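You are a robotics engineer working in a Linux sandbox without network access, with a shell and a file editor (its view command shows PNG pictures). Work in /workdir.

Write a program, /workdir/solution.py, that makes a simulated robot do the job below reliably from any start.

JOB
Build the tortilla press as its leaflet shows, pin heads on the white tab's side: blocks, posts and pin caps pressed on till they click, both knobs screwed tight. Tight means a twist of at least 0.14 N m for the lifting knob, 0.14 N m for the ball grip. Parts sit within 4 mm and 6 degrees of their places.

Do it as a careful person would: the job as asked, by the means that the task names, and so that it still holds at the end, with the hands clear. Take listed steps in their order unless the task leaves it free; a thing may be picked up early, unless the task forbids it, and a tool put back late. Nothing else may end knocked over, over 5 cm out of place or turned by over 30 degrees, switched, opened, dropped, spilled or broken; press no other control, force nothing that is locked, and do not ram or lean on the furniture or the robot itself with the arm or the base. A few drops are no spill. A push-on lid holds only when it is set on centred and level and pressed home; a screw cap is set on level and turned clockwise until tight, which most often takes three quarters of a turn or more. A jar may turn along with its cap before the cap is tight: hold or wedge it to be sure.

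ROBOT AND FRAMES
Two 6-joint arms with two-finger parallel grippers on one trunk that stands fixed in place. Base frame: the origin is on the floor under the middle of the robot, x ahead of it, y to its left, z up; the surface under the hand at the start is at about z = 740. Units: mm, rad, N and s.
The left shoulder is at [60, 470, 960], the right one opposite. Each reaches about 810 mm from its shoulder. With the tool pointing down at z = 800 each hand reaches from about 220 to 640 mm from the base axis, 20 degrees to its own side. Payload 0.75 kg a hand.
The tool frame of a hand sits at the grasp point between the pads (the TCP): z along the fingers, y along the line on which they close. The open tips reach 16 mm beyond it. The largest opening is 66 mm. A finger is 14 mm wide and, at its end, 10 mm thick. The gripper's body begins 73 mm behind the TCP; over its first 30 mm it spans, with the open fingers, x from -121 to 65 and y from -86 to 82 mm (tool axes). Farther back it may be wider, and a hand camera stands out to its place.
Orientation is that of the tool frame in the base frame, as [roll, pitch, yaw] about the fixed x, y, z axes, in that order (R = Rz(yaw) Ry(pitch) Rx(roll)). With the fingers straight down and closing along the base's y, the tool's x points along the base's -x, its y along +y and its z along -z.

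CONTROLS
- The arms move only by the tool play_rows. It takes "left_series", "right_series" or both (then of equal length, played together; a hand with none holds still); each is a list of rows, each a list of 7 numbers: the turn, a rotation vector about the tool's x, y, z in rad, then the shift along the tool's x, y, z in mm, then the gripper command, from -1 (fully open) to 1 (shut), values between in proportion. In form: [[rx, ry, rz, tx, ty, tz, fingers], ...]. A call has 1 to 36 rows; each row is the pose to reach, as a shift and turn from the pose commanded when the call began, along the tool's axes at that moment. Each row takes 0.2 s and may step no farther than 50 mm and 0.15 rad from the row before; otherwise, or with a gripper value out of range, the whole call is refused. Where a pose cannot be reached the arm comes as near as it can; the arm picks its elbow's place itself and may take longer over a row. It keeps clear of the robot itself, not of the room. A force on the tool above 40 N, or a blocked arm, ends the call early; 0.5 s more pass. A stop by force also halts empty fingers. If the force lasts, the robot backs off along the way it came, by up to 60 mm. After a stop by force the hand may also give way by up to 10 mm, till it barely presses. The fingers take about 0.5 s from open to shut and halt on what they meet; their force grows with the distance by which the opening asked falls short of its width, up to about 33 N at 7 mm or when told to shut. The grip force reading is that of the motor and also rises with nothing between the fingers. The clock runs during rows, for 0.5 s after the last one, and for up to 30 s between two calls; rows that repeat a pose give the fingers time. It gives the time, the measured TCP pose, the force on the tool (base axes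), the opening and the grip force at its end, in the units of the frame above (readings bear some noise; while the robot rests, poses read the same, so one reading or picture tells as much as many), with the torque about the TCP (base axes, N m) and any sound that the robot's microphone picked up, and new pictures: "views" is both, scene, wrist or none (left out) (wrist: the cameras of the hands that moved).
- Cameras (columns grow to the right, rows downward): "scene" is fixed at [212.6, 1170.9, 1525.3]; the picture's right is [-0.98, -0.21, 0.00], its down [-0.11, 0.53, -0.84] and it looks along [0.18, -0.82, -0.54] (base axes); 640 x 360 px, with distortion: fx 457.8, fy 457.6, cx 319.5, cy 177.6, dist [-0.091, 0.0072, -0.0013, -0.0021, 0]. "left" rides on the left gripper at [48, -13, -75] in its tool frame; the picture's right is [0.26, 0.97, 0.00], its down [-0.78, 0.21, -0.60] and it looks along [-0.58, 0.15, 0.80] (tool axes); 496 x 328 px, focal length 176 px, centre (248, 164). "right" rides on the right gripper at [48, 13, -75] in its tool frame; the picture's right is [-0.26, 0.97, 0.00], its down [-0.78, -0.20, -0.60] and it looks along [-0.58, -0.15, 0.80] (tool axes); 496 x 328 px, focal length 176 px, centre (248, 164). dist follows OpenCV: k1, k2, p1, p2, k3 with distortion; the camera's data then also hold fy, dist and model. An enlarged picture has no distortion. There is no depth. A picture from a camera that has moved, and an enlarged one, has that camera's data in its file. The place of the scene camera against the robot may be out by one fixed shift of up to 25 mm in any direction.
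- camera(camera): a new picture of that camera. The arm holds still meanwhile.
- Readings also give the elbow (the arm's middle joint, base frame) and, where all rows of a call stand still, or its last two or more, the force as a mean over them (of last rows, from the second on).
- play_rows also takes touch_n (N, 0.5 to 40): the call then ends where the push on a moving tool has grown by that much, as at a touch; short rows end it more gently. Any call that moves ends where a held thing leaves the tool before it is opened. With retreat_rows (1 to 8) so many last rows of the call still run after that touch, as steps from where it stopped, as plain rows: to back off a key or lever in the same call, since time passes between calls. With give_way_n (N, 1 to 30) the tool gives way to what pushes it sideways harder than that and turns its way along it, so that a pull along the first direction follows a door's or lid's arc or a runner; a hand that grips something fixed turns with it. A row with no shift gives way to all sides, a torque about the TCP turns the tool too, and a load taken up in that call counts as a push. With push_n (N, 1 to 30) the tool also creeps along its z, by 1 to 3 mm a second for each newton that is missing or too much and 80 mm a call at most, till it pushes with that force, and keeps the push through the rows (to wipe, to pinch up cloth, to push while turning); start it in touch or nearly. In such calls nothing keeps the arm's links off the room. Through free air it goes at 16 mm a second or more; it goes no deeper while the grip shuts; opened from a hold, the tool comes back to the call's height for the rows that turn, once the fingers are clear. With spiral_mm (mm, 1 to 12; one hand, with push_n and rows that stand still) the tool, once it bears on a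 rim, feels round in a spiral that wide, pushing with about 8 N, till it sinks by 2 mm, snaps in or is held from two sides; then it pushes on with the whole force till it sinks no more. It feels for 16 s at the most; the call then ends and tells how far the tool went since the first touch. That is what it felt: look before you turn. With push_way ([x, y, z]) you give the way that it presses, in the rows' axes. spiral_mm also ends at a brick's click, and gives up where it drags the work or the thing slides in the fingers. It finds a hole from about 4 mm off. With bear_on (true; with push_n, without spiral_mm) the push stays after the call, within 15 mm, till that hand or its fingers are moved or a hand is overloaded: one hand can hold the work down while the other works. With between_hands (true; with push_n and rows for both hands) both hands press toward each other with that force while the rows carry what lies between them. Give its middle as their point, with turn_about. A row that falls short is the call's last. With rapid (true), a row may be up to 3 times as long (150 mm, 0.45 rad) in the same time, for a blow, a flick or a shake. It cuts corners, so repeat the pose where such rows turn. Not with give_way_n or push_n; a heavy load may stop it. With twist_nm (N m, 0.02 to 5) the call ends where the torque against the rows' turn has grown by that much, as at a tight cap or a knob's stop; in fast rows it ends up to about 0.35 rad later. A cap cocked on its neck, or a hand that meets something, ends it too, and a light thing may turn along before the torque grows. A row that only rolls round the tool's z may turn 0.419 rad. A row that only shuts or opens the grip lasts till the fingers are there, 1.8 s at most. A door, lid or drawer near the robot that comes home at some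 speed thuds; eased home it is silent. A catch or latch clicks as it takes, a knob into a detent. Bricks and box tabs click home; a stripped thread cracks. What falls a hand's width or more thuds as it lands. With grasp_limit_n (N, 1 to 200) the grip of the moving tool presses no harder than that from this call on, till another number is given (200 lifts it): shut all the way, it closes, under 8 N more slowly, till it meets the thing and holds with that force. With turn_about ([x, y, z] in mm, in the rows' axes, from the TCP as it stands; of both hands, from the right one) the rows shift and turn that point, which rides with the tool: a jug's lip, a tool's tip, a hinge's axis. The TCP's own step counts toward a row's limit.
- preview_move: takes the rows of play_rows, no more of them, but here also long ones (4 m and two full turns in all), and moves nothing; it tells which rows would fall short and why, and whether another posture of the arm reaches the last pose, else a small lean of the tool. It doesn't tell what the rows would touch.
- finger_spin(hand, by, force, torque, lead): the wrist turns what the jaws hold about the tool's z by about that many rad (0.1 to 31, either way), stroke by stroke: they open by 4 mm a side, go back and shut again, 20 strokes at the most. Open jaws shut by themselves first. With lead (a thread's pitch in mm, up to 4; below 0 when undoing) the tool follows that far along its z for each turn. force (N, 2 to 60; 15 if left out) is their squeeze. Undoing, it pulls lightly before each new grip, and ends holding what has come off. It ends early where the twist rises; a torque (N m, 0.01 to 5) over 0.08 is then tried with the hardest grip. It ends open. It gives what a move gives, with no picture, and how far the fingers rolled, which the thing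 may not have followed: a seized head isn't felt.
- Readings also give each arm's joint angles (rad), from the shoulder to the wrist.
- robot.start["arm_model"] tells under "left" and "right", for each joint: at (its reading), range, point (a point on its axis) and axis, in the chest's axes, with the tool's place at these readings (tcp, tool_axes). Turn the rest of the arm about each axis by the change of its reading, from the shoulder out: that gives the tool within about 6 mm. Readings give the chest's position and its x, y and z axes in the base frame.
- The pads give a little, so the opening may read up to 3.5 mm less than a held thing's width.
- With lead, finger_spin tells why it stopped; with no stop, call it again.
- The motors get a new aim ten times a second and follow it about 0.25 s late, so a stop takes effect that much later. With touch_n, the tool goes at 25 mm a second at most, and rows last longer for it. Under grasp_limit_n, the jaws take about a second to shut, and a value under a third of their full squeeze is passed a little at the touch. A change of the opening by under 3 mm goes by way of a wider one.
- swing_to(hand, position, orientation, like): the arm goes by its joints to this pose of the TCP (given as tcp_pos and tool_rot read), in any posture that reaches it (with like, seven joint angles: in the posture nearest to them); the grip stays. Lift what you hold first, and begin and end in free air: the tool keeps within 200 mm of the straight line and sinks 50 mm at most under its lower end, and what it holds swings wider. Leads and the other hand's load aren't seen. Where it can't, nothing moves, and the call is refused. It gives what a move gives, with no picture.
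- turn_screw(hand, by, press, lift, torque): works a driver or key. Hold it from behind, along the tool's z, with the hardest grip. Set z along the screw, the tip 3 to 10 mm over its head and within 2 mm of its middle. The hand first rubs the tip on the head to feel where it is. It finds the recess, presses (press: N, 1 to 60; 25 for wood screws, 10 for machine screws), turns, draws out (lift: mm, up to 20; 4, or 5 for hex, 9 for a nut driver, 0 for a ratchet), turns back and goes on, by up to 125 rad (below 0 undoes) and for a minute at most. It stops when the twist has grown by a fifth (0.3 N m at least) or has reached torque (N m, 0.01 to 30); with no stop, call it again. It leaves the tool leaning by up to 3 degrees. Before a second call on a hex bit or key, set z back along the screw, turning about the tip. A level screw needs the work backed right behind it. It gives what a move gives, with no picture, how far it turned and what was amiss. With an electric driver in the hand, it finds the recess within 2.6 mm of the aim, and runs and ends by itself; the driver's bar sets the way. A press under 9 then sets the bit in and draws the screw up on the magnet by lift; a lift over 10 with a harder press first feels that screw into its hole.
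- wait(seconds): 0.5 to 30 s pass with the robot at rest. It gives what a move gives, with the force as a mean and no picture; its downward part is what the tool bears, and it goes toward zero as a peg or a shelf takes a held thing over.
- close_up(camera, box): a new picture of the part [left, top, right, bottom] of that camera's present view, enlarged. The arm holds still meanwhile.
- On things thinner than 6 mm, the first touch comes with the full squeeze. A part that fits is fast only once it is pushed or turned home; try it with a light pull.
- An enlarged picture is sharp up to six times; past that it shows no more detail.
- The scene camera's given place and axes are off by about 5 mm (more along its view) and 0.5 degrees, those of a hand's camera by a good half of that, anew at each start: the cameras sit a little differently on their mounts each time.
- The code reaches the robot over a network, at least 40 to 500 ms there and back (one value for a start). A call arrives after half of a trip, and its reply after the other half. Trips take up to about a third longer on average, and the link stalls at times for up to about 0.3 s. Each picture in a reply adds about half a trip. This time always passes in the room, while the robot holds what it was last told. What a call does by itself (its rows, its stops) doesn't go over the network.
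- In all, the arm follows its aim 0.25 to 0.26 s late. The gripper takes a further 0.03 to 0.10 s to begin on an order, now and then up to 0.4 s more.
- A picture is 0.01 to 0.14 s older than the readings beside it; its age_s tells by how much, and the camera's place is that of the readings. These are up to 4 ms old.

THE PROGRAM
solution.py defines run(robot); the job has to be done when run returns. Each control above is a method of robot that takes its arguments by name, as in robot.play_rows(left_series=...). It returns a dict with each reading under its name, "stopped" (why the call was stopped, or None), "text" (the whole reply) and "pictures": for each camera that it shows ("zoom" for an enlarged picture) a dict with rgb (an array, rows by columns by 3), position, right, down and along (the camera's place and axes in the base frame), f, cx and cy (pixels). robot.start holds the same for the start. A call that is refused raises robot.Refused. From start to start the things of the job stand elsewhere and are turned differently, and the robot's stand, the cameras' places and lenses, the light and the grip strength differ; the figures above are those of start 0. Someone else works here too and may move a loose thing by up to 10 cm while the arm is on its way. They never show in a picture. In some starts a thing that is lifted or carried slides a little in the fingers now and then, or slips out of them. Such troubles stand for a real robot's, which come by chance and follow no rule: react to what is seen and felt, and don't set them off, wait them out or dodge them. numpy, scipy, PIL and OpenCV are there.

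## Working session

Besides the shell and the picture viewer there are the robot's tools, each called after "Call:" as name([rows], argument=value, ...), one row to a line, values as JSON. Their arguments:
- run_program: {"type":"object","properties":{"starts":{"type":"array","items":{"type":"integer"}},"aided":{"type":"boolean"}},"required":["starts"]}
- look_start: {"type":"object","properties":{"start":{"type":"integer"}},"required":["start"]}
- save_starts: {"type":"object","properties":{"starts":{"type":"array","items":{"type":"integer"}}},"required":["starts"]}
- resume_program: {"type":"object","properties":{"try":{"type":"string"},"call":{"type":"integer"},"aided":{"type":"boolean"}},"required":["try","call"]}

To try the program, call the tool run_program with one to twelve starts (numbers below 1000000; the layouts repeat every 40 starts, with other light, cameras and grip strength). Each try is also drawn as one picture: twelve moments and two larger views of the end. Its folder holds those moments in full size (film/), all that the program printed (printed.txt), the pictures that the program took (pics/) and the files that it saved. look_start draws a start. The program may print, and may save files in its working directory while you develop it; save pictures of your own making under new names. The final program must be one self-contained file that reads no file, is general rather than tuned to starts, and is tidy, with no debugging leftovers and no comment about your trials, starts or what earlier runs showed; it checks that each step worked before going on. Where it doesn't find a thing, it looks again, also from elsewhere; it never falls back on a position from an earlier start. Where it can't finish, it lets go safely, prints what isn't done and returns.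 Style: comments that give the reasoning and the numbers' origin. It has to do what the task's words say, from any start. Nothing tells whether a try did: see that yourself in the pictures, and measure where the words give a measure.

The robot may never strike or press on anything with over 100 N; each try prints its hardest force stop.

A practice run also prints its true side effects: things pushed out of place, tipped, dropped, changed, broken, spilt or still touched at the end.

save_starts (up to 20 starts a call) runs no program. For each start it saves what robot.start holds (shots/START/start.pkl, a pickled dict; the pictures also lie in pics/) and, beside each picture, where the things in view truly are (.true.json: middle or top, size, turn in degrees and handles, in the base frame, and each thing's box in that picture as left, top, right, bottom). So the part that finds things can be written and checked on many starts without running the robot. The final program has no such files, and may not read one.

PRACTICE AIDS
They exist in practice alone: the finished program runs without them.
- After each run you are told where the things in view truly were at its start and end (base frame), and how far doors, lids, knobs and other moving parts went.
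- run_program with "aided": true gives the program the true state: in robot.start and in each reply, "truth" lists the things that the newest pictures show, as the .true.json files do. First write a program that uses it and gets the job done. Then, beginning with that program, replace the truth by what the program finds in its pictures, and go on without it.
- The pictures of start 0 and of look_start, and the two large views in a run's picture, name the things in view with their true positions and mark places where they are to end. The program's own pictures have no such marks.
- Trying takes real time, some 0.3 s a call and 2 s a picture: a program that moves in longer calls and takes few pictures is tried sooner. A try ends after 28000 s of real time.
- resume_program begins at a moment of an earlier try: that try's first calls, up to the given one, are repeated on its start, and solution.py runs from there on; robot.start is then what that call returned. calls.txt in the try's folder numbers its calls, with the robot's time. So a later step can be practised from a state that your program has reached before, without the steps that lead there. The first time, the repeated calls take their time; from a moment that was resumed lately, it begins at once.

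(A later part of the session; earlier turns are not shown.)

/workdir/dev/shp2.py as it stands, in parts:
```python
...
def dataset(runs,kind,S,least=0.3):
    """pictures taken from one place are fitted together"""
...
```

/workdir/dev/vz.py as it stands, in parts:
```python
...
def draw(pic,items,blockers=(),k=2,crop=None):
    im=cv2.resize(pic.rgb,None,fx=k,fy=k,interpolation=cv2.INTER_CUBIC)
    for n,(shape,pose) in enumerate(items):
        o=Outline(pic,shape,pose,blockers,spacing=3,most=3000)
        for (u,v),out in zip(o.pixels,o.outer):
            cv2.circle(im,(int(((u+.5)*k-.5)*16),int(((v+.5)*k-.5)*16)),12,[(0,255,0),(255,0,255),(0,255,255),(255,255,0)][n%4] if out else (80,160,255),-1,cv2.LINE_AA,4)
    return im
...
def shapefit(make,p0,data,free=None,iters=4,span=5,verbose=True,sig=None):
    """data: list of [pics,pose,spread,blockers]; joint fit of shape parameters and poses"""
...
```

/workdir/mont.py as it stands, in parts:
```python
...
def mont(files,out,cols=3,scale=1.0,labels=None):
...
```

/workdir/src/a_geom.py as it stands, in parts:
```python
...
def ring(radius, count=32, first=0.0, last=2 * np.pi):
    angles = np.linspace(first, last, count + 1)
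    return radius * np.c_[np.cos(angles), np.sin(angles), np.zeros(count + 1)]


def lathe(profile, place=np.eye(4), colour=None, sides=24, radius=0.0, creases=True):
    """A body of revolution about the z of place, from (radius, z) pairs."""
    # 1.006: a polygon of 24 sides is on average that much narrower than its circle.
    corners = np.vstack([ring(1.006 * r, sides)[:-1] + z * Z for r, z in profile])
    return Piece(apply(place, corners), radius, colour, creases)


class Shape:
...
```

View /workdir/v/e.png

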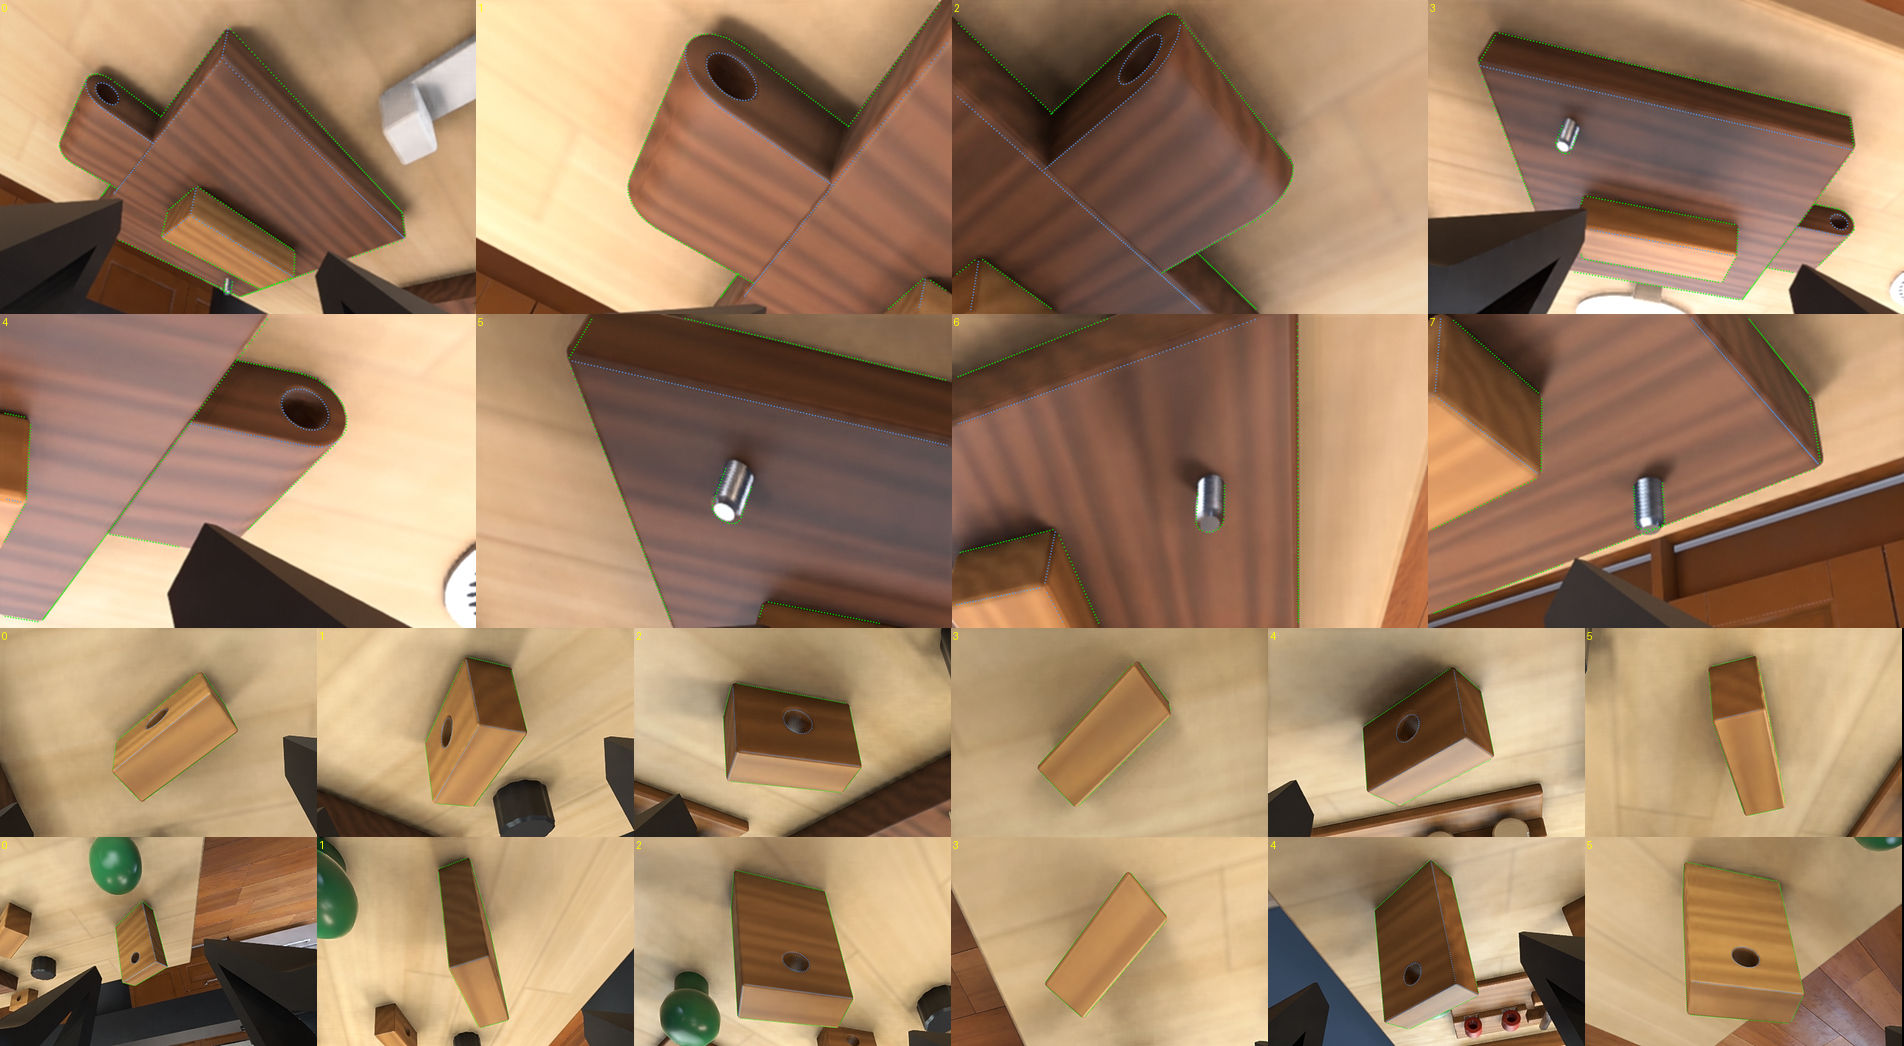

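```bash
cd /workdir; cat > dev/shp4.py <<'E'
from shp2 import *
def pin(L=86,R=8.5,h=12,r=4,tl=3,tr=2.8): return Shape([lathe([(R-.5,-h),(R,-h+.5),(R,-.5),(R-.5,0)],colour='steel',creases=False),lathe([(r,-1),(r,L-tl),(tr,L)],colour='steel',sides=16,creases=False)])
def cap(R=8,H=15,hr=4.2): return Shape([lathe([(R,0),(R,H)],colour='red')],[(ring(hr,16),-Z)])
def knob(R=12.2,H=20): return Shape([lathe([(R,0),(R,H)],colour='black')])
def ball(R=15,zc=24,nr=8,Rz=15): 
    return Shape([lathe([(R*np.sin(a),zc-Rz*np.cos(a)) for a in np.linspace(0.4,np.pi-0.01,12)],colour='green',creases=False),lathe([(nr,0),(nr,14)],colour='green')])
def rest(H=6,L=68,W=55): return Shape([box((-L,L),(-W,W),(0,H),1,'oak')])
ims=[]
for k,mk,p,fix in (('long pin',pin,dict(h=12,r=4,tl=3,tr=2.8,R=8.5),dict(L=86)),('short pin',pin,dict(h=12,r=4,tl=3,tr=2.8,R=8.5),dict(L=64)),('cap',cap,dict(H=15,hr=4.2),{}),('knob',knob,dict(H=20),{}),('ball',ball,dict(zc=24,nr=8,Rz=15),{}),('rest',rest,dict(H=6,W=55),{})):
    m=lambda **q:mk(**q,**fix)
    d=dataset(['keep_012_2'],k,m(**p)); print(k,len(d)); p=shapefit(m,p,d,iters=5,span=8); ims+=[draw(x[0][0],[(m(**p),x[1])],x[3]) for x in d[:6 if k=='rest' else 2 if k in('knob','ball') else 2]]
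mont(ims,'v/a.png',4,.48)
E
python3 dev/shp4.py; grep fit keep_012_2/trace.txt | cut -c1-150
```

```text
long pin 6
h=11.78(0.16) r=3.77(0.02) tl=2.21(0.65) tr=2.60(0.30) R=8.32(0.06) support [0.39 0.43 0.46 0.55]
short pin 6
h=11.53(0.11) r=3.84(0.02) tl=1.61(0.38) tr=2.83(0.26) R=8.39(0.05) support [0.33 0.38 0.44 0.55]
cap 6
H=14.96(0.08) hr=4.68(0.08) support [0.62 0.63 0.67 0.85]
knob 4
H=18.12(0.18) support [0.56 0.67 0.76 0.86]
ball 4
zc=24.62(0.19) nr=8.85(0.07) Rz=14.82(0.10) support [0.74 0.8  0.85 0.92]
rest 6
H=5.80(0.14) W=54.89(0.10) support [0.67 0.8  0.81 0.89]
   4   12.4 fit fingers FAIL sup 0.50 sur 1.0 n 242 d [-1.1  1.5  0. ] [ 0.   0.2 -0.1] sd [0.09 0.12 0.24] [0.2 0.2 0.2]
   5   12.4 fit knob ok sup 0.79 sur 2.3 n 90 d [ 6.9 -8.1 -4. ] [-2.4 -3.3 -1.8] sd [0.36 0.21 0.56] [0.6 0.6 2.4]
   7   17.9 fit knob FAIL sup 0.59 sur 2.7 n 159 d [ 0.9 -4.6  3. ] [-1.1  0.7  0.2] sd [0.11 0.28 0.35] [0.4 0.4 1.9]
   9   23.5 fit knob ok sup 0.84 sur 3.1 n 95 d [-4.5 -6.7  3.2] [-0.2  2.1  0.5] sd [0.11 0.17 0.6 ] [0.5 0.5 1.8]
  11   27.8 fit knob FAIL sup 0.45 sur 1.9 n 154 d [ 3.2 -2.8  0.8] [-0.1  0.2  0.8] sd [0.31 0.28 0.3 ] [0.4 0.4 1.6]
  13   36.8 fit ball ok sup 0.61 sur 2.2 n 157 d [ 2.  -0.4 -0.3] [-0.3 -1.4 -1.4] sd [0.2  0.35 0.27] [0.5 0.4 1.9]
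  15   44.5 fit ball ok sup 0.70 sur 3.9 n 162 d [-0.9  0.1  5.7] [ 0.7 -0.6  1.1] sd [0.2  0.24 0.32] [0.4 0.4 1.5]
  17   48.5 fit ball ok sup 0.91 sur 1.9 n 125 d [ 0.1 -0.4 -1.8] [-0.   0.1 -0.1] sd [0.19 0.2  0.39] [0.4 0.4 1.3]
  19   53.8 fit ball FAIL sup 0.53 sur 2.7 n 153 d [ 2.1 -1.5 -2.1] [-1.   0.1 -0.3] sd [0.38 0.16 0.27] [0.4 0.4 1.2]
  21   64.0 fit rest ok sup 0.86 sur 2.5 n 267 d [2.6 2.3 1.4] [ 0.7  0.5 -2.6] sd [0.14 0.08 0.31] [0.2 0.2 0.1]
  22   64.0 fit long pin FAIL sup 0.52 sur 1.2 n 216 d [1.3 0.1 2.5] [ 0.1 -1.4  0.1] sd [0.9  0.43 0.52] [0.4 0.9 0.6]
  23   64.0 fit short pin FAIL sup 0.54 sur 1.1 n 220 d [ 1.2 -0.3  0.6] [-0.2 -1.9 -0.1] sd [0.42 0.26 0.27] [0.4 0.7 0.6]
  24   64.0 fit cap FAIL sup 0.60 sur 1.3 n 102 d [-0.5 -0.5 -1.2] [ 0.4  1.2 -0. ] sd [0.57 0.42 0.26] [0.5 0.9 0.6]
  26   71.5 fit rest ok sup 0.79 sur 4.0 n 320 d [3.4 2.7 0.3] [ 1.   0.1 -0.7] sd [0.13 0.13 0.25] [0.2 0.1 0.1]
  27   71.5 fit long pin FAIL sup 0.59 sur 2.0 n 224 d [0.9 0.8 2.3] [ 0.  -2.9  0.1] sd [0.87 0.46 0.31] [0.2 0.4 0.5]
  28   71.5 fit short pin FAIL sup 0.45 sur 2.0 n 216 d [-0.5  1.   0.5] [ 0.4 -2.3  0.1] sd [0.51 0.35 0.2 ] [0.2 0.3 0.5]
  29   71.5 fit cap FAIL sup 0.55 sur 2.2 n 130 d [ 0.1 -1.1  1.1] [-0.  -2.3  0. ] sd [0.44 0.41 0.37] [0.5 0.8 0.5]
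  31   78.7 fit rest ok sup 0.80 sur 2.3 n 193 d [-0.2 -2.1 -0.4] [-0.3  0.4  0.1] sd [0.08 0.07 0.21] [0.3 0.2 0.1]
  32   78.7 fit long pin FAIL sup 0.49 sur 1.2 n 183 d [-1.3  0.2  1. ] [-0.  -1.9  0. ] sd [0.43 0.6  0.62] [0.5 0.4 0.5]
  33   78.7 fit short pin FAIL sup 0.48 sur 1.1 n 191 d [-1.1  0.  -0.5] [ 0. -2. -0.] sd [0.23 0.5  0.1 ] [0.4 0.2 0.5]
  34   78.7 fit cap FAIL sup 0.56 sur 2.0 n 127 d [-2.4 -0.7 -1.7] [-0.1 -1.8  0. ] sd [0.16 0.5  0.16] [0.5 0.8 0.5]
  36   86.6 fit rest ok sup 0.66 sur 3.0 n 242 d [-1.1 -1.4  1.2] [-0.5  0.8  0.2] sd [0.12 0.1  0.12] [0.1 0.2 0.1]
  37   86.6 fit long pin FAIL sup 0.38 sur 1.3 n 174 d [-1.8 -0.2  0.3] [-0.1 -2.1  0.1] sd [0.18 0.52 0.37] [0.3 0.1 0.5]
  38   86.6 fit short pin FAIL sup 0.30 sur 1.9 n 178 d [-2.  -0.4 -0.8] [ 0.2 -2.7 -0.1] sd [0.08 0.41 0.24] [0.3 0.1 0.5]
  39   86.6 fit cap ok sup 0.62 sur 2.7 n 137 d [-3.5 -0.9 -2.5] [ 0.3 -1.8 -0. ] sd [0.16 0.44 0.38] [0.5 0.7 0.5]
  41   94.4 fit rest ok sup 0.89 sur 1.8 n 202 d [ 0.6 -0.9 -1.2] [-0.2  0.   0.3] sd [0.06 0.09 0.18] [0.3 0.2 0.1]
  42   94.4 fit long pin FAIL sup 0.39 sur 1.3 n 241 d [-1.5 -0.3  0.2] [ 0.4 -1.3  0. ] sd [0.07 0.46 0.11] [0.4 0.1 0.5]
  43   94.4 fit short pin FAIL sup 0.36 sur 1.7 n 232 d [-1.8 -0.5 -0.8] [ 0.4 -1.8 -0.1] sd [0.14 0.41 0.1 ] [0.5 0.2 0.5]
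  44   94.4 fit cap ok sup 0.76 sur 2.8 n 78 d [-0.6 -0.3  0.6] [-0.4  0.5 -0. ] sd [0.18 0.3  0.09] [0.4 0.6 0.5]
  46  101.5 fit rest ok sup 0.82 sur 1.6 n 232 d [0.5 0.3 0.3] [0.2 0.3 0.1] sd [0.12 0.08 0.13] [0.2 0.2 0.1]
  47  101.5 fit long pin FAIL sup 0.37 sur 0.9 n 185 d [-1.  -0.3 -0. ] [ 0.3 -0.5  0. ] sd [0.15 0.48 0.24] [0.5 0.2 0.5]
  48  101.5 fit short pin FAIL sup 0.38 sur 1.2 n 191 d [-0.9 -0.5 -1.1] [ 0.1 -0.9 -0.1] sd [0.08 0.33 0.14] [0.5 0.1 0.5]
  49  101.5 fit cap ok sup 0.74 sur 1.9 n 103 d [ 0.3  0.2 -0.4] [ 0.1 -0.3 -0.1] sd [0.11 0.24 0.08] [0.4 0.5 0.5]
```

View /workdir/v/a.png

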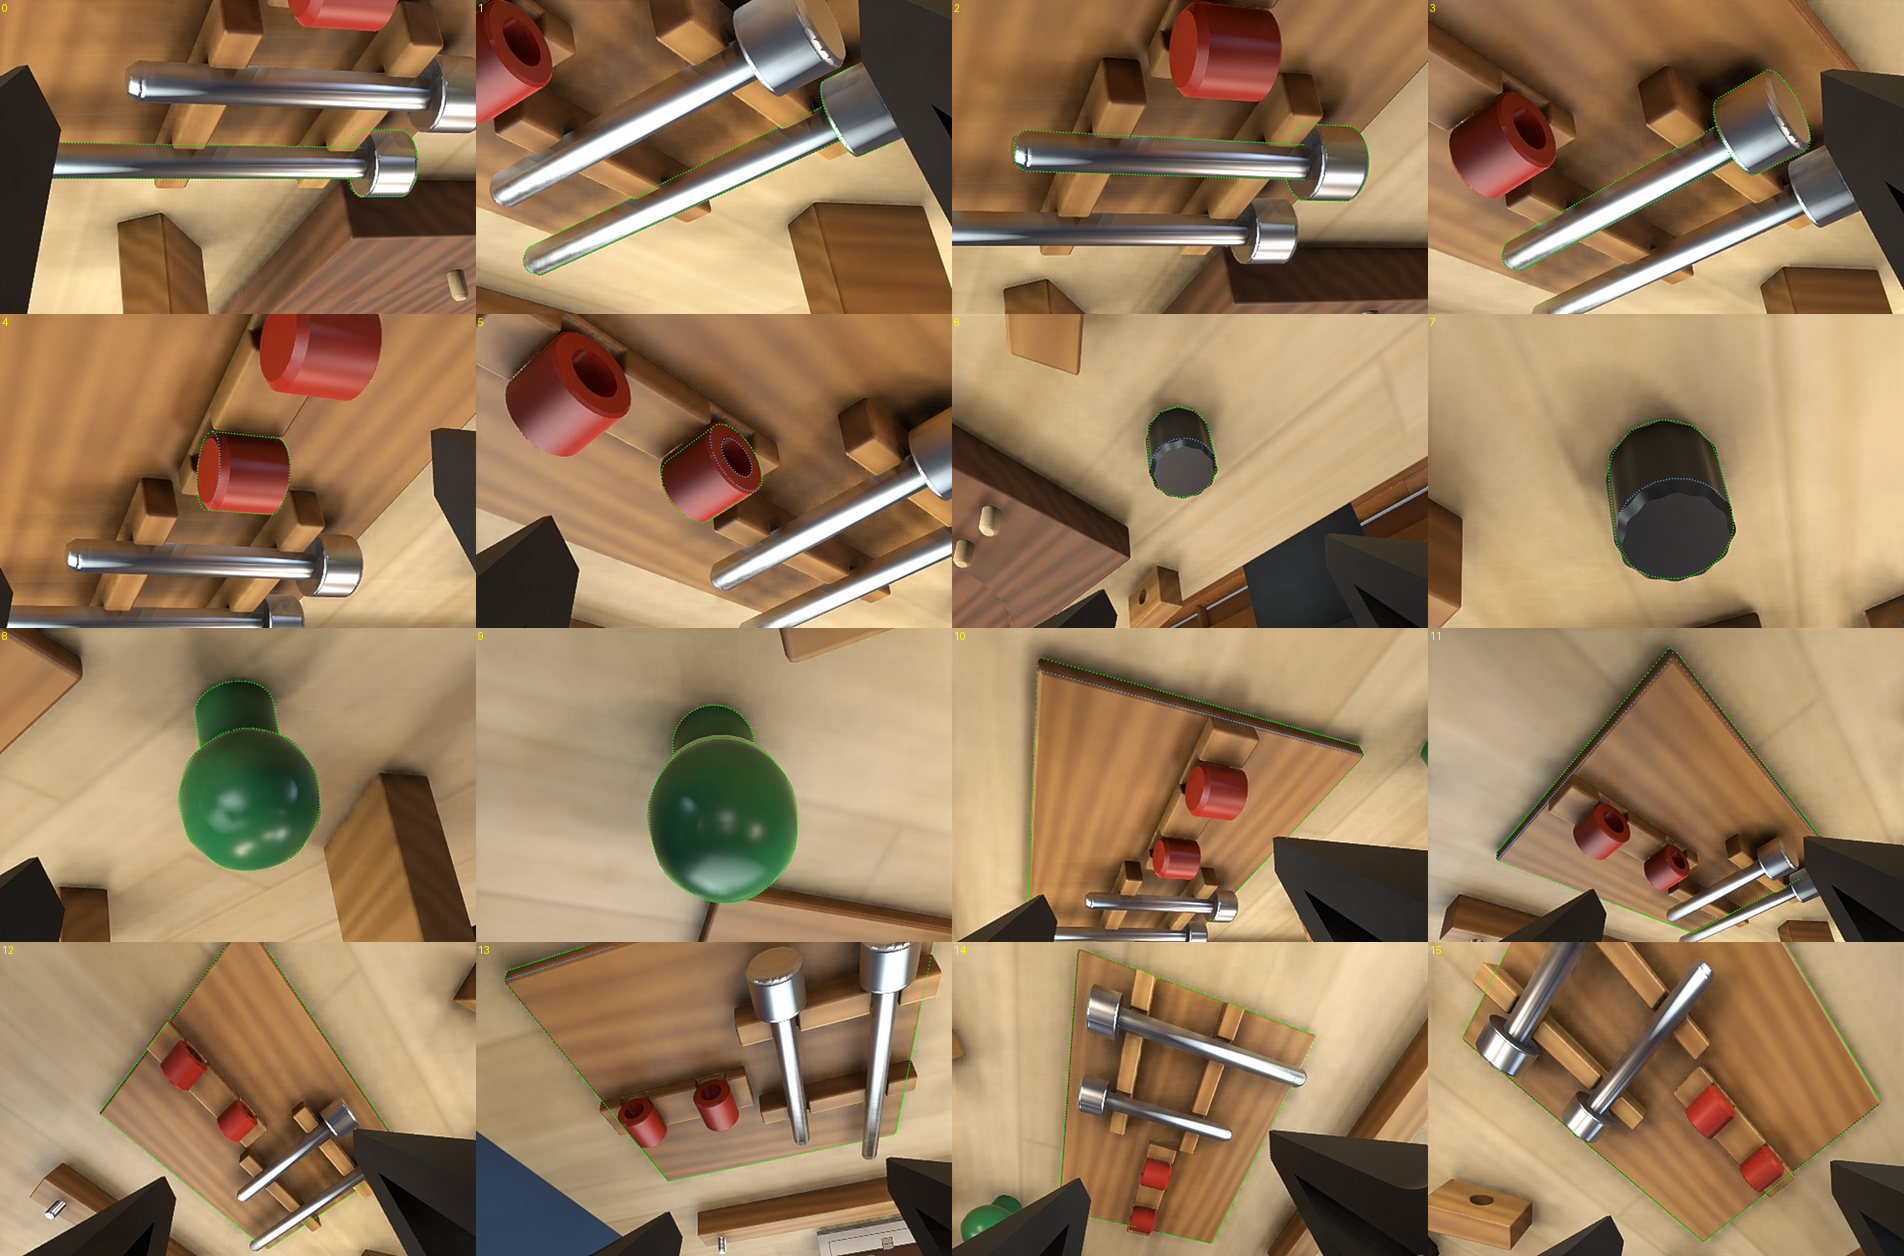

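```bash
cd /workdir && ls -la . src dev && wc -l src/*.py dev/*.py && cat src/a_geom.py
```

```text
.:
total 60
drwxr-xr-x 12 agent agent 4096 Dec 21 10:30 .
drwxr-xr-x 22 root  root  4096 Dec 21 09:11 ..
drwxr-xr-x  3 agent agent 4096 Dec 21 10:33 dev
drwxr-xr-x  5 agent agent 4096 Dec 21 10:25 keep_011_1
drwxr-xr-x  5 agent agent 4096 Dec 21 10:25 keep_011_2
drwxr-xr-x  5 agent agent 4096 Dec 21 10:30 keep_012_2
-rw-r--r--  1 agent agent  430 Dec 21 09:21 layouts.py
-rw-r--r--  1 agent agent  773 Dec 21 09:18 mont.py
drwxr-xr-x  2 agent agent 4096 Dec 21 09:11 pics
drwxr-xr-x 19 agent agent 4096 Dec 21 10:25 runs
drwxr-xr-x 22 agent agent 4096 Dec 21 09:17 shots
-rw-r--r--  1 agent agent 2205 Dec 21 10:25 solution.py
drwxr-xr-x  2 agent agent 4096 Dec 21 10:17 src
drwxr-xr-x  3 agent agent 4096 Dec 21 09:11 start0
drwxr-xr-x  2 agent agent 4096 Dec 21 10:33 v

dev:
total 112
drwxr-xr-x  3 agent agent 4096 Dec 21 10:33 .
drwxr-xr-x 12 agent agent 4096 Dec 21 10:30 ..
drwxr-xr-x  2 agent agent 4096 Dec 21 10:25 __pycache__
-rw-r--r--  1 agent agent 1001 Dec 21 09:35 an1.py
-rw-r--r--  1 agent agent  973 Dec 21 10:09 an10.py
-rw-r--r--  1 agent agent 2202 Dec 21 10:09 an11.py
-rw-r--r--  1 agent agent  965 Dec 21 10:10 an12.py
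-rw-r--r--  1 agent agent 1060 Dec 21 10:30 an13.py
-rw-r--r--  1 agent agent  487 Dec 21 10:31 an14.py
-rw-r--r--  1 agent agent 1973 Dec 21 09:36 an2.py
-rw-r--r--  1 agent agent 1582 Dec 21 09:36 an3.py
-rw-r--r--  1 agent agent 1750 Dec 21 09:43 an4.py
-rw-r--r--  1 agent agent 1493 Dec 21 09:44 an5.py
-rw-r--r--  1 agent agent 1972 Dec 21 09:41 an6.py
-rw-r--r--  1 agent agent  516 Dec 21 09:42 an7.py
-rw-r--r--  1 agent agent 1410 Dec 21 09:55 an8.py
-rw-r--r--  1 agent agent 1553 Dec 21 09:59 an9.py
-rw-r--r--  1 agent agent  629 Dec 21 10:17 dry.py
-rw-r--r--  1 agent agent 4098 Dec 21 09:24 ex.py
-rw-r--r--  1 agent agent 6356 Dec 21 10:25 harness.py
-rw-r--r--  1 agent agent  398 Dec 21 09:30 load.py
-rw-r--r--  1 agent agent 3423 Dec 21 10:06 shp.py
-rw-r--r--  1 agent agent 1536 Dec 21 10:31 shp2.py
-rw-r--r--  1 agent agent 2324 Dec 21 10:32 shp3.py
-rw-r--r--  1 agent agent 1206 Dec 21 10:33 shp4.py
-rw-r--r--  1 agent agent 3248 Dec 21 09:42 vz.py

src:
total 72
drwxr-xr-x  2 agent agent  4096 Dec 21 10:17 .
drwxr-xr-x 12 agent agent  4096 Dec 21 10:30 ..
-rw-r--r--  1 agent agent  8541 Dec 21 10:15 a_geom.py
-rw-r--r--  1 agent agent  4890 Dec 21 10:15 b_parts.py
-rw-r--r--  1 agent agent 14863 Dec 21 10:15 c_vision.py
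-rw-r--r--  1 agent agent  3656 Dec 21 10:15 d_belief.py
-rw-r--r--  1 agent agent 12294 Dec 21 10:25 e_arm.py
-rw-r--r--  1 agent agent  7245 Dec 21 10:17 f_world.py
  203 src/a_geom.py
  104 src/b_parts.py
  273 src/c_vision.py
   92 src/d_belief.py
  246 src/e_arm.py
  139 src/f_world.py
   17 dev/an1.py
   16 dev/an10.py
   30 dev/an11.py
   15 dev/an12.py
   17 dev/an13.py
    8 dev/an14.py
   36 dev/an2.py
   27 dev/an3.py
   24 dev/an4.py
   23 dev/an5.py
   25 dev/an6.py
   11 dev/an7.py
   22 dev/an8.py
   22 dev/an9.py
   10 dev/dry.py
   80 dev/ex.py
  106 dev/harness.py
    7 dev/load.py
   46 dev/shp.py
   25 dev/shp2.py
   27 dev/shp3.py
   12 dev/shp4.py
   50 dev/vz.py
 1713 total
import functools
import itertools

import cv2
import numpy as np
from scipy.spatial import ConvexHull

# ----------------------------------------------------------------------------------------------
# Poses: 4 x 4 matrices, in mm and rad
# ----------------------------------------------------------------------------------------------
X, Y, Z = np.eye(3)
DEG = np.pi / 180


def unit(v):
    v = np.asarray(v, float)
    return v / np.maximum(np.linalg.norm(v, axis=-1, keepdims=True), 1e-12)


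def rot(vector):
    return cv2.Rodrigues(np.asarray(vector, float))[0]


def rotvec(R):
    w = np.array([R[2, 1] - R[1, 2], R[0, 2] - R[2, 0], R[1, 0] - R[0, 1]]) / 2
    sin, cos = np.linalg.norm(w), (np.trace(R[:3, :3]) - 1) / 2
    if cos < -0.99:
        return cv2.Rodrigues(np.ascontiguousarray(R[:3, :3]))[0].ravel()
    return w * (np.arctan2(sin, cos) / sin if sin > 1e-9 else 1.0)


def frame(R=None, p=(0, 0, 0)):
    T = np.eye(4)
    if R is not None:
        T[:3, :3] = R
    T[:3, 3] = p
    return T


def shift(x=0.0, y=0.0, z=0.0):
    return frame(None, (x, y, z))


def turn(vector):
    return frame(rot(vector))


def inv(T):
    return frame(T[:3, :3].T, -T[:3, :3].T @ T[:3, 3])


def apply(T, points):
    return np.asarray(points, float) @ T[:3, :3].T + T[:3, 3]


def moved(T, vector):
    """T shifted along the axes of the frame that it is given in."""
    return frame(T[:3, :3], T[:3, 3] + vector)


def square(R):
    u, _, vt = np.linalg.svd(np.asarray(R, float))
    return u @ vt


def between(A, B, share):
    return frame(A[:3, :3] @ rot(share * rotvec(A[:3, :3].T @ B[:3, :3])),
                 A[:3, 3] + share * (B[:3, 3] - A[:3, 3]))


def difference(A, B):
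    """Shift and turn that take A to B, along the outer axes."""
    return np.r_[B[:3, 3] - A[:3, 3], rotvec(B[:3, :3] @ A[:3, :3].T)]


def wrap(angle, period=2 * np.pi):
    return (angle + period / 2) % period - period / 2


def yaw_of(T):
    return np.arctan2(T[1, 0] - T[0, 1], T[0, 0] + T[1, 1])


# ----------------------------------------------------------------------------------------------
# Shapes: unions of convex pieces, with extra lines for holes and recesses
# ----------------------------------------------------------------------------------------------
class Piece:
    """The convex hull of some corners, grown by a radius that rounds its edges."""

    def __init__(self, corners, radius=0.0, colour=None, creases=True):
        corners = np.asarray(corners, float)
        hull = ConvexHull(corners)
        normals = hull.equations[:, :3]
        edges = []
        for face, (triangle, neighbours) in enumerate(zip(hull.simplices, hull.neighbors)):
            for k, other in enumerate(neighbours):
                if other > face and normals[face] @ normals[other] < 0.99999:
                    edges.append((triangle[k - 1], triangle[k - 2], face, other))
        a, b, first, second = np.array(edges).T
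        self.corners, self.radius, self.colour = corners[hull.vertices], radius, colour
        self.starts, self.ends = corners[a], corners[b]
        self.first, self.second = normals[first], normals[second]
        self.sharp = creases & (np.sum(self.first * self.second, 1) < 0.5)
        planes = np.unique(hull.equations.round(5) + 0.0, axis=0)
        self.normals, self.offsets = planes[:, :3], radius - planes[:, 3]
        self.low, self.high = corners.min(0) - radius, corners.max(0) + radius
        self.middle = (self.low + self.high) / 2
        self.reach = np.linalg.norm(corners - self.middle, axis=1).max() + radius

    def distance(self, points):
        """Distance outside the piece (a lower bound beside its edges), negative inside."""
        return (points @ self.normals.T - self.offsets).max(-1)

    def hides(self, points, eye, grow):
        """Whether the line of sight from each point to the eye runs through the piece."""
        room = self.offsets + grow - points @ self.normals.T
        rate = (eye - points) @ self.normals.T
        with np.errstate(divide="ignore", invalid="ignore"):
            at = room / rate
        enters = np.where(rate < 0, at, 0).max(1).clip(0)
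        leaves = np.where(rate >= 0, at, 1).min(1).clip(None, 1)
        return enters < leaves


def box(x, y, z, radius=0.0, colour=None, creases=True):
    spans = [(low + radius, high - radius) for low, high in (x, y, z)]
    return Piece(list(itertools.product(*spans)), radius, colour, creases)


def ring(radius, count=32, first=0.0, last=2 * np.pi):
    angles = np.linspace(first, last, count + 1)
    return radius * np.c_[np.cos(angles), np.sin(angles), np.zeros(count + 1)]


def lathe(profile, place=np.eye(4), colour=None, sides=24, radius=0.0, creases=True):
    """A body of revolution about the z of place, from (radius, z) pairs."""
    # 1.006: a polygon of 24 sides is on average that much narrower than its circle.
    corners = np.vstack([ring(1.006 * r, sides)[:-1] + z * Z for r, z in profile])
    return Piece(apply(place, corners), radius, colour, creases)


class Shape:
    def __init__(self, pieces, lines=(), margin=-0.3, true_from=-np.inf):
        """lines: (points of a polyline, normal of the face that it is drawn on).
        margin: how far round itself it spoils the edges of things behind it.
        true_from: the z from which on its edges are those of the real thing."""
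        self.pieces, self.lines, self.margin, self.true_from = list(pieces), list(lines), margin, true_from
        self.corners = np.vstack([piece.corners for piece in self.pieces])
        self.middle = (self.corners.min(0) + self.corners.max(0)) / 2
        self.reach = np.linalg.norm(self.corners - self.middle, axis=1).max()

    def distance(self, points, enough=40.0):
        """The least distance of some points from the shape, or enough."""
        for piece in self.pieces:
            near = ((points > piece.low - enough) & (points < piece.high + enough)).all(1)
            if near.any():
                enough = min(enough, piece.distance(points[near]).min())
        return enough

    def skin(self):
        """Points along all edges, for checks of clearance; closer together on small pieces."""
        points = []
        for piece in self.pieces:
            for start, end in zip(piece.starts, piece.ends):
                count = int(np.linalg.norm(end - start) / np.clip(piece.reach / 8, 5, 12)) + 2
                points.append(np.linspace(start, end, count))
        points = np.vstack(points)
        return points[np.unique(np.round(points / 2.5), axis=0, return_index=True)[1]]

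    def hides(self, points, eye, owners=-1):
        """Which points the shape hides from an eye. No piece hides the points that it owns."""
        hidden = np.zeros(len(points), bool)
        ways = unit(points - eye)
        for index, piece in enumerate(self.pieces):
            near = np.linalg.norm(np.cross(ways, piece.middle - eye), axis=1) < piece.reach + self.margin + 1
            near &= ~hidden & (owners != index)
            if near.any():
                hidden[near] = piece.hides(points[near], eye, self.margin)
        return hidden

    def edges(self, eye):
        """The edges that face an eye: starts, ends, the way out of the outline (0 for an inner
        edge) and the index of the piece (-1 for a drawn line)."""
        found = []
        for index, piece in enumerate(self.pieces):
            sight = eye - piece.starts
            a, b = np.sum(piece.first * sight, 1), np.sum(piece.second * sight, 1)
            outline = (a > 0) != (b > 0)
            # An inner edge beside a face seen at a grazing angle merges with the outline.
            inner = piece.sharp & (np.minimum(a, b) > 0.1 * np.linalg.norm(sight, axis=1))
            take = outline | inner
            starts, ends = piece.starts[take], piece.ends[take]
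            mean = unit(piece.first[take] + piece.second[take])
            out = unit(np.cross(ends - starts, sight[take]))
            out *= np.where(np.sum(out * mean, 1) < 0, -1, 1)[:, None] * outline[take, None]
            lift = piece.radius * np.where(outline[take, None], out, mean)
            found.append((starts + lift, ends + lift, out, np.full(len(out), index)))
        for points, normal in self.lines:
            if unit(eye - points[0]) @ normal > 0.15:
                count = len(points) - 1
                found.append((points[:-1], points[1:], np.zeros((count, 3)), np.full(count, -1)))
        return [np.concatenate(column) for column in zip(*found)]
```

```bash
cd /workdir && cat src/b_parts.py
```

```text
# ----------------------------------------------------------------------------------------------
# The kit. Sizes are measured from close pictures of the parts. All parts that stand have their
# origin in the middle of their foot; on the press, x runs from the hinge to the posts and the
# white tab lies towards -y. Pins and caps have z along the way in which the pins go in.
# ----------------------------------------------------------------------------------------------
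TABLE = 740.0
ACROSS = turn(-np.pi / 2 * X)        # lays z along +y
HALF_TURN = turn(np.pi * Z)
DECK = 20.0                          # the base's top
AXLE_X = 92.0                        # both pins lie this far from the middle
HINGE_ROW, POST_ROW = 30.0, 19.0     # the dowel rows' distances from the middle line
HINGE_HOLE, POST_HOLE = 12.0, 50.0   # the holes' heights in block and post
HEAD = 12.0                          # a pin head's length
PLATE_STUD, LEVER_STUD = np.array([45.0, -50.0, 20.0]), np.array([-102.5, 0.0, 20.0])


def cross_hole(x, z, half_width, radius=4.5):
    return [(apply(shift(x, side * half_width, z) @ ACROSS, ring(radius, 16)), side * Y) for side in (1, -1)]


def slab(outline, half_width, radius, colour):
    """An outline of (x, z) pairs, drawn out along y."""
    return Piece([(x, side * (half_width - radius), z) for x, z in outline for side in (1, -1)], radius, colour)


def arc(x, z, radius, first, last):
    return [(x + a, z + b) for a, b, _ in ring(radius, 8, first * DEG, last * DEG)]


def stud(foot, height):
    return lathe([(3, -1), (3, height)], shift(*foot), "steel", 12, creases=False)


def base_shape():
    dowels = [lathe([(2.9, DECK - 1), (2.9, 28), (1.8, 31)], shift(end * AXLE_X + along, side * row), "dowel", 12,
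                    creases=False)
              for end, row in ((-1, HINGE_ROW), (1, POST_ROW)) for side in (1, -1) for along in (12, -12)]
    return Shape([box((-115, 115), (-75, 75), (0, DECK), 1, "dark")] + dowels)


def upright_shape(height, hole):
    return Shape([box((-20, 20), (-8, 8), (0, height), 1, "oak")], cross_hole(0, hole, 8))


def disc_shape():
    return Shape([lathe([(64, 0), (64, 3)], colour="white", sides=48), box((-11, 11), (-95, -62), (0, 2.6), 0, "white"),
                  box((-11, 11), (-96, -80), (0, 22), 1.5, "white")])


def plate_shape():
    tongue = slab(arc(-AXLE_X, 10, 8, 90, 270) + [(-69, 2), (-69, 18)], 21, 0, "dark")
    return Shape([box((-70, 70), (-70, 70), (0, 20), 1, "dark"), box((-40, 40), (-14, 14), (19.5, 38), 1, "oak"),
                  tongue, stud(PLATE_STUD, 10)], cross_hole(-AXLE_X, 10, 21))


def lever_shape():
    bar = slab(arc(102.5, 10, 9, -90, 90) + [(-111.5, 1), (-111.5, 19)], 10, 1, "oak")
    return Shape([bar, stud(LEVER_STUD, 12)], cross_hole(102.5, 10, 10))


def pin_shape(length):
    return Shape([lathe([(8, -HEAD), (8.5, 0.5 - HEAD), (8.5, -0.5), (8, 0)], colour="steel", creases=False),
                  lathe([(4, -1), (4, length - 3), (2.8, length)], colour="steel", sides=16, creases=False)])


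def ball_shape():
    ball = [(15 * np.sin(a), 24 - 15 * np.cos(a)) for a in np.linspace(0.4, np.pi - 0.01, 12)]
    return Shape([lathe(ball, colour="green", creases=False), lathe([(8, 0), (8, 14)], colour="green")])


def rest_shape():
    return Shape([box((-68, 68), (-55, 55), (0, 6), 1, "oak")])


def finger_pieces(gap):
    """The fingers' outline, fitted to pictures from the hands' own cameras. Each row is a cross
    section: z, x from and to, inner and outer face beyond the opening."""
    blade = [(16, -2, 8, 0, 2), (-20, -14.7, 15, 3.5, 19), (-60, -29, 23, 7.5, 38)]
    root = [(-22, -15, 17, 5, 18), (-50, -30, 30, 9, 32), (-73, -32, 32, 9, 45)]
    return [Piece([(x, side * (gap / 2 + y), z) for z, *spans in sections for x in spans[:2] for y in spans[2:]],
                  colour="black", creases=False) for sections in (blade, root) for side in (1, -1)]


@functools.lru_cache(None)
def fingers(gap):
    return Shape(finger_pieces(gap), margin=0.8, true_from=-8)


# Behind the fingers: the rail, the hand's camera, the box on the hand's back, and the wrist.
HAND_BODY = [box((-35, 35), (-86, 86), (-108, -73)), box((35, 68), (-28, 28), (-105, -68)),
             box((-121, -35), (-26, 26), (-152, -92)), box((-38, 38), (-38, 38), (-235, -108))]


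@functools.lru_cache(None)
def hand(gap):
    return Shape(finger_pieces(gap) + HAND_BODY, margin=3)


SHAPES = {"base": base_shape(), "block": upright_shape(26, HINGE_HOLE), "post": upright_shape(65, POST_HOLE),
          "disc": disc_shape(), "plate": plate_shape(), "lever": lever_shape(),
          "long pin": pin_shape(86), "short pin": pin_shape(64),
          "cap": Shape([lathe([(8, 0), (8, 15)], colour="red")], [(ring(4.2, 16), -Z)]),
          "knob": Shape([lathe([(12.2, 0), (12.2, 20)], colour="black")]), "ball": ball_shape(),
          "rest": rest_shape()}
```

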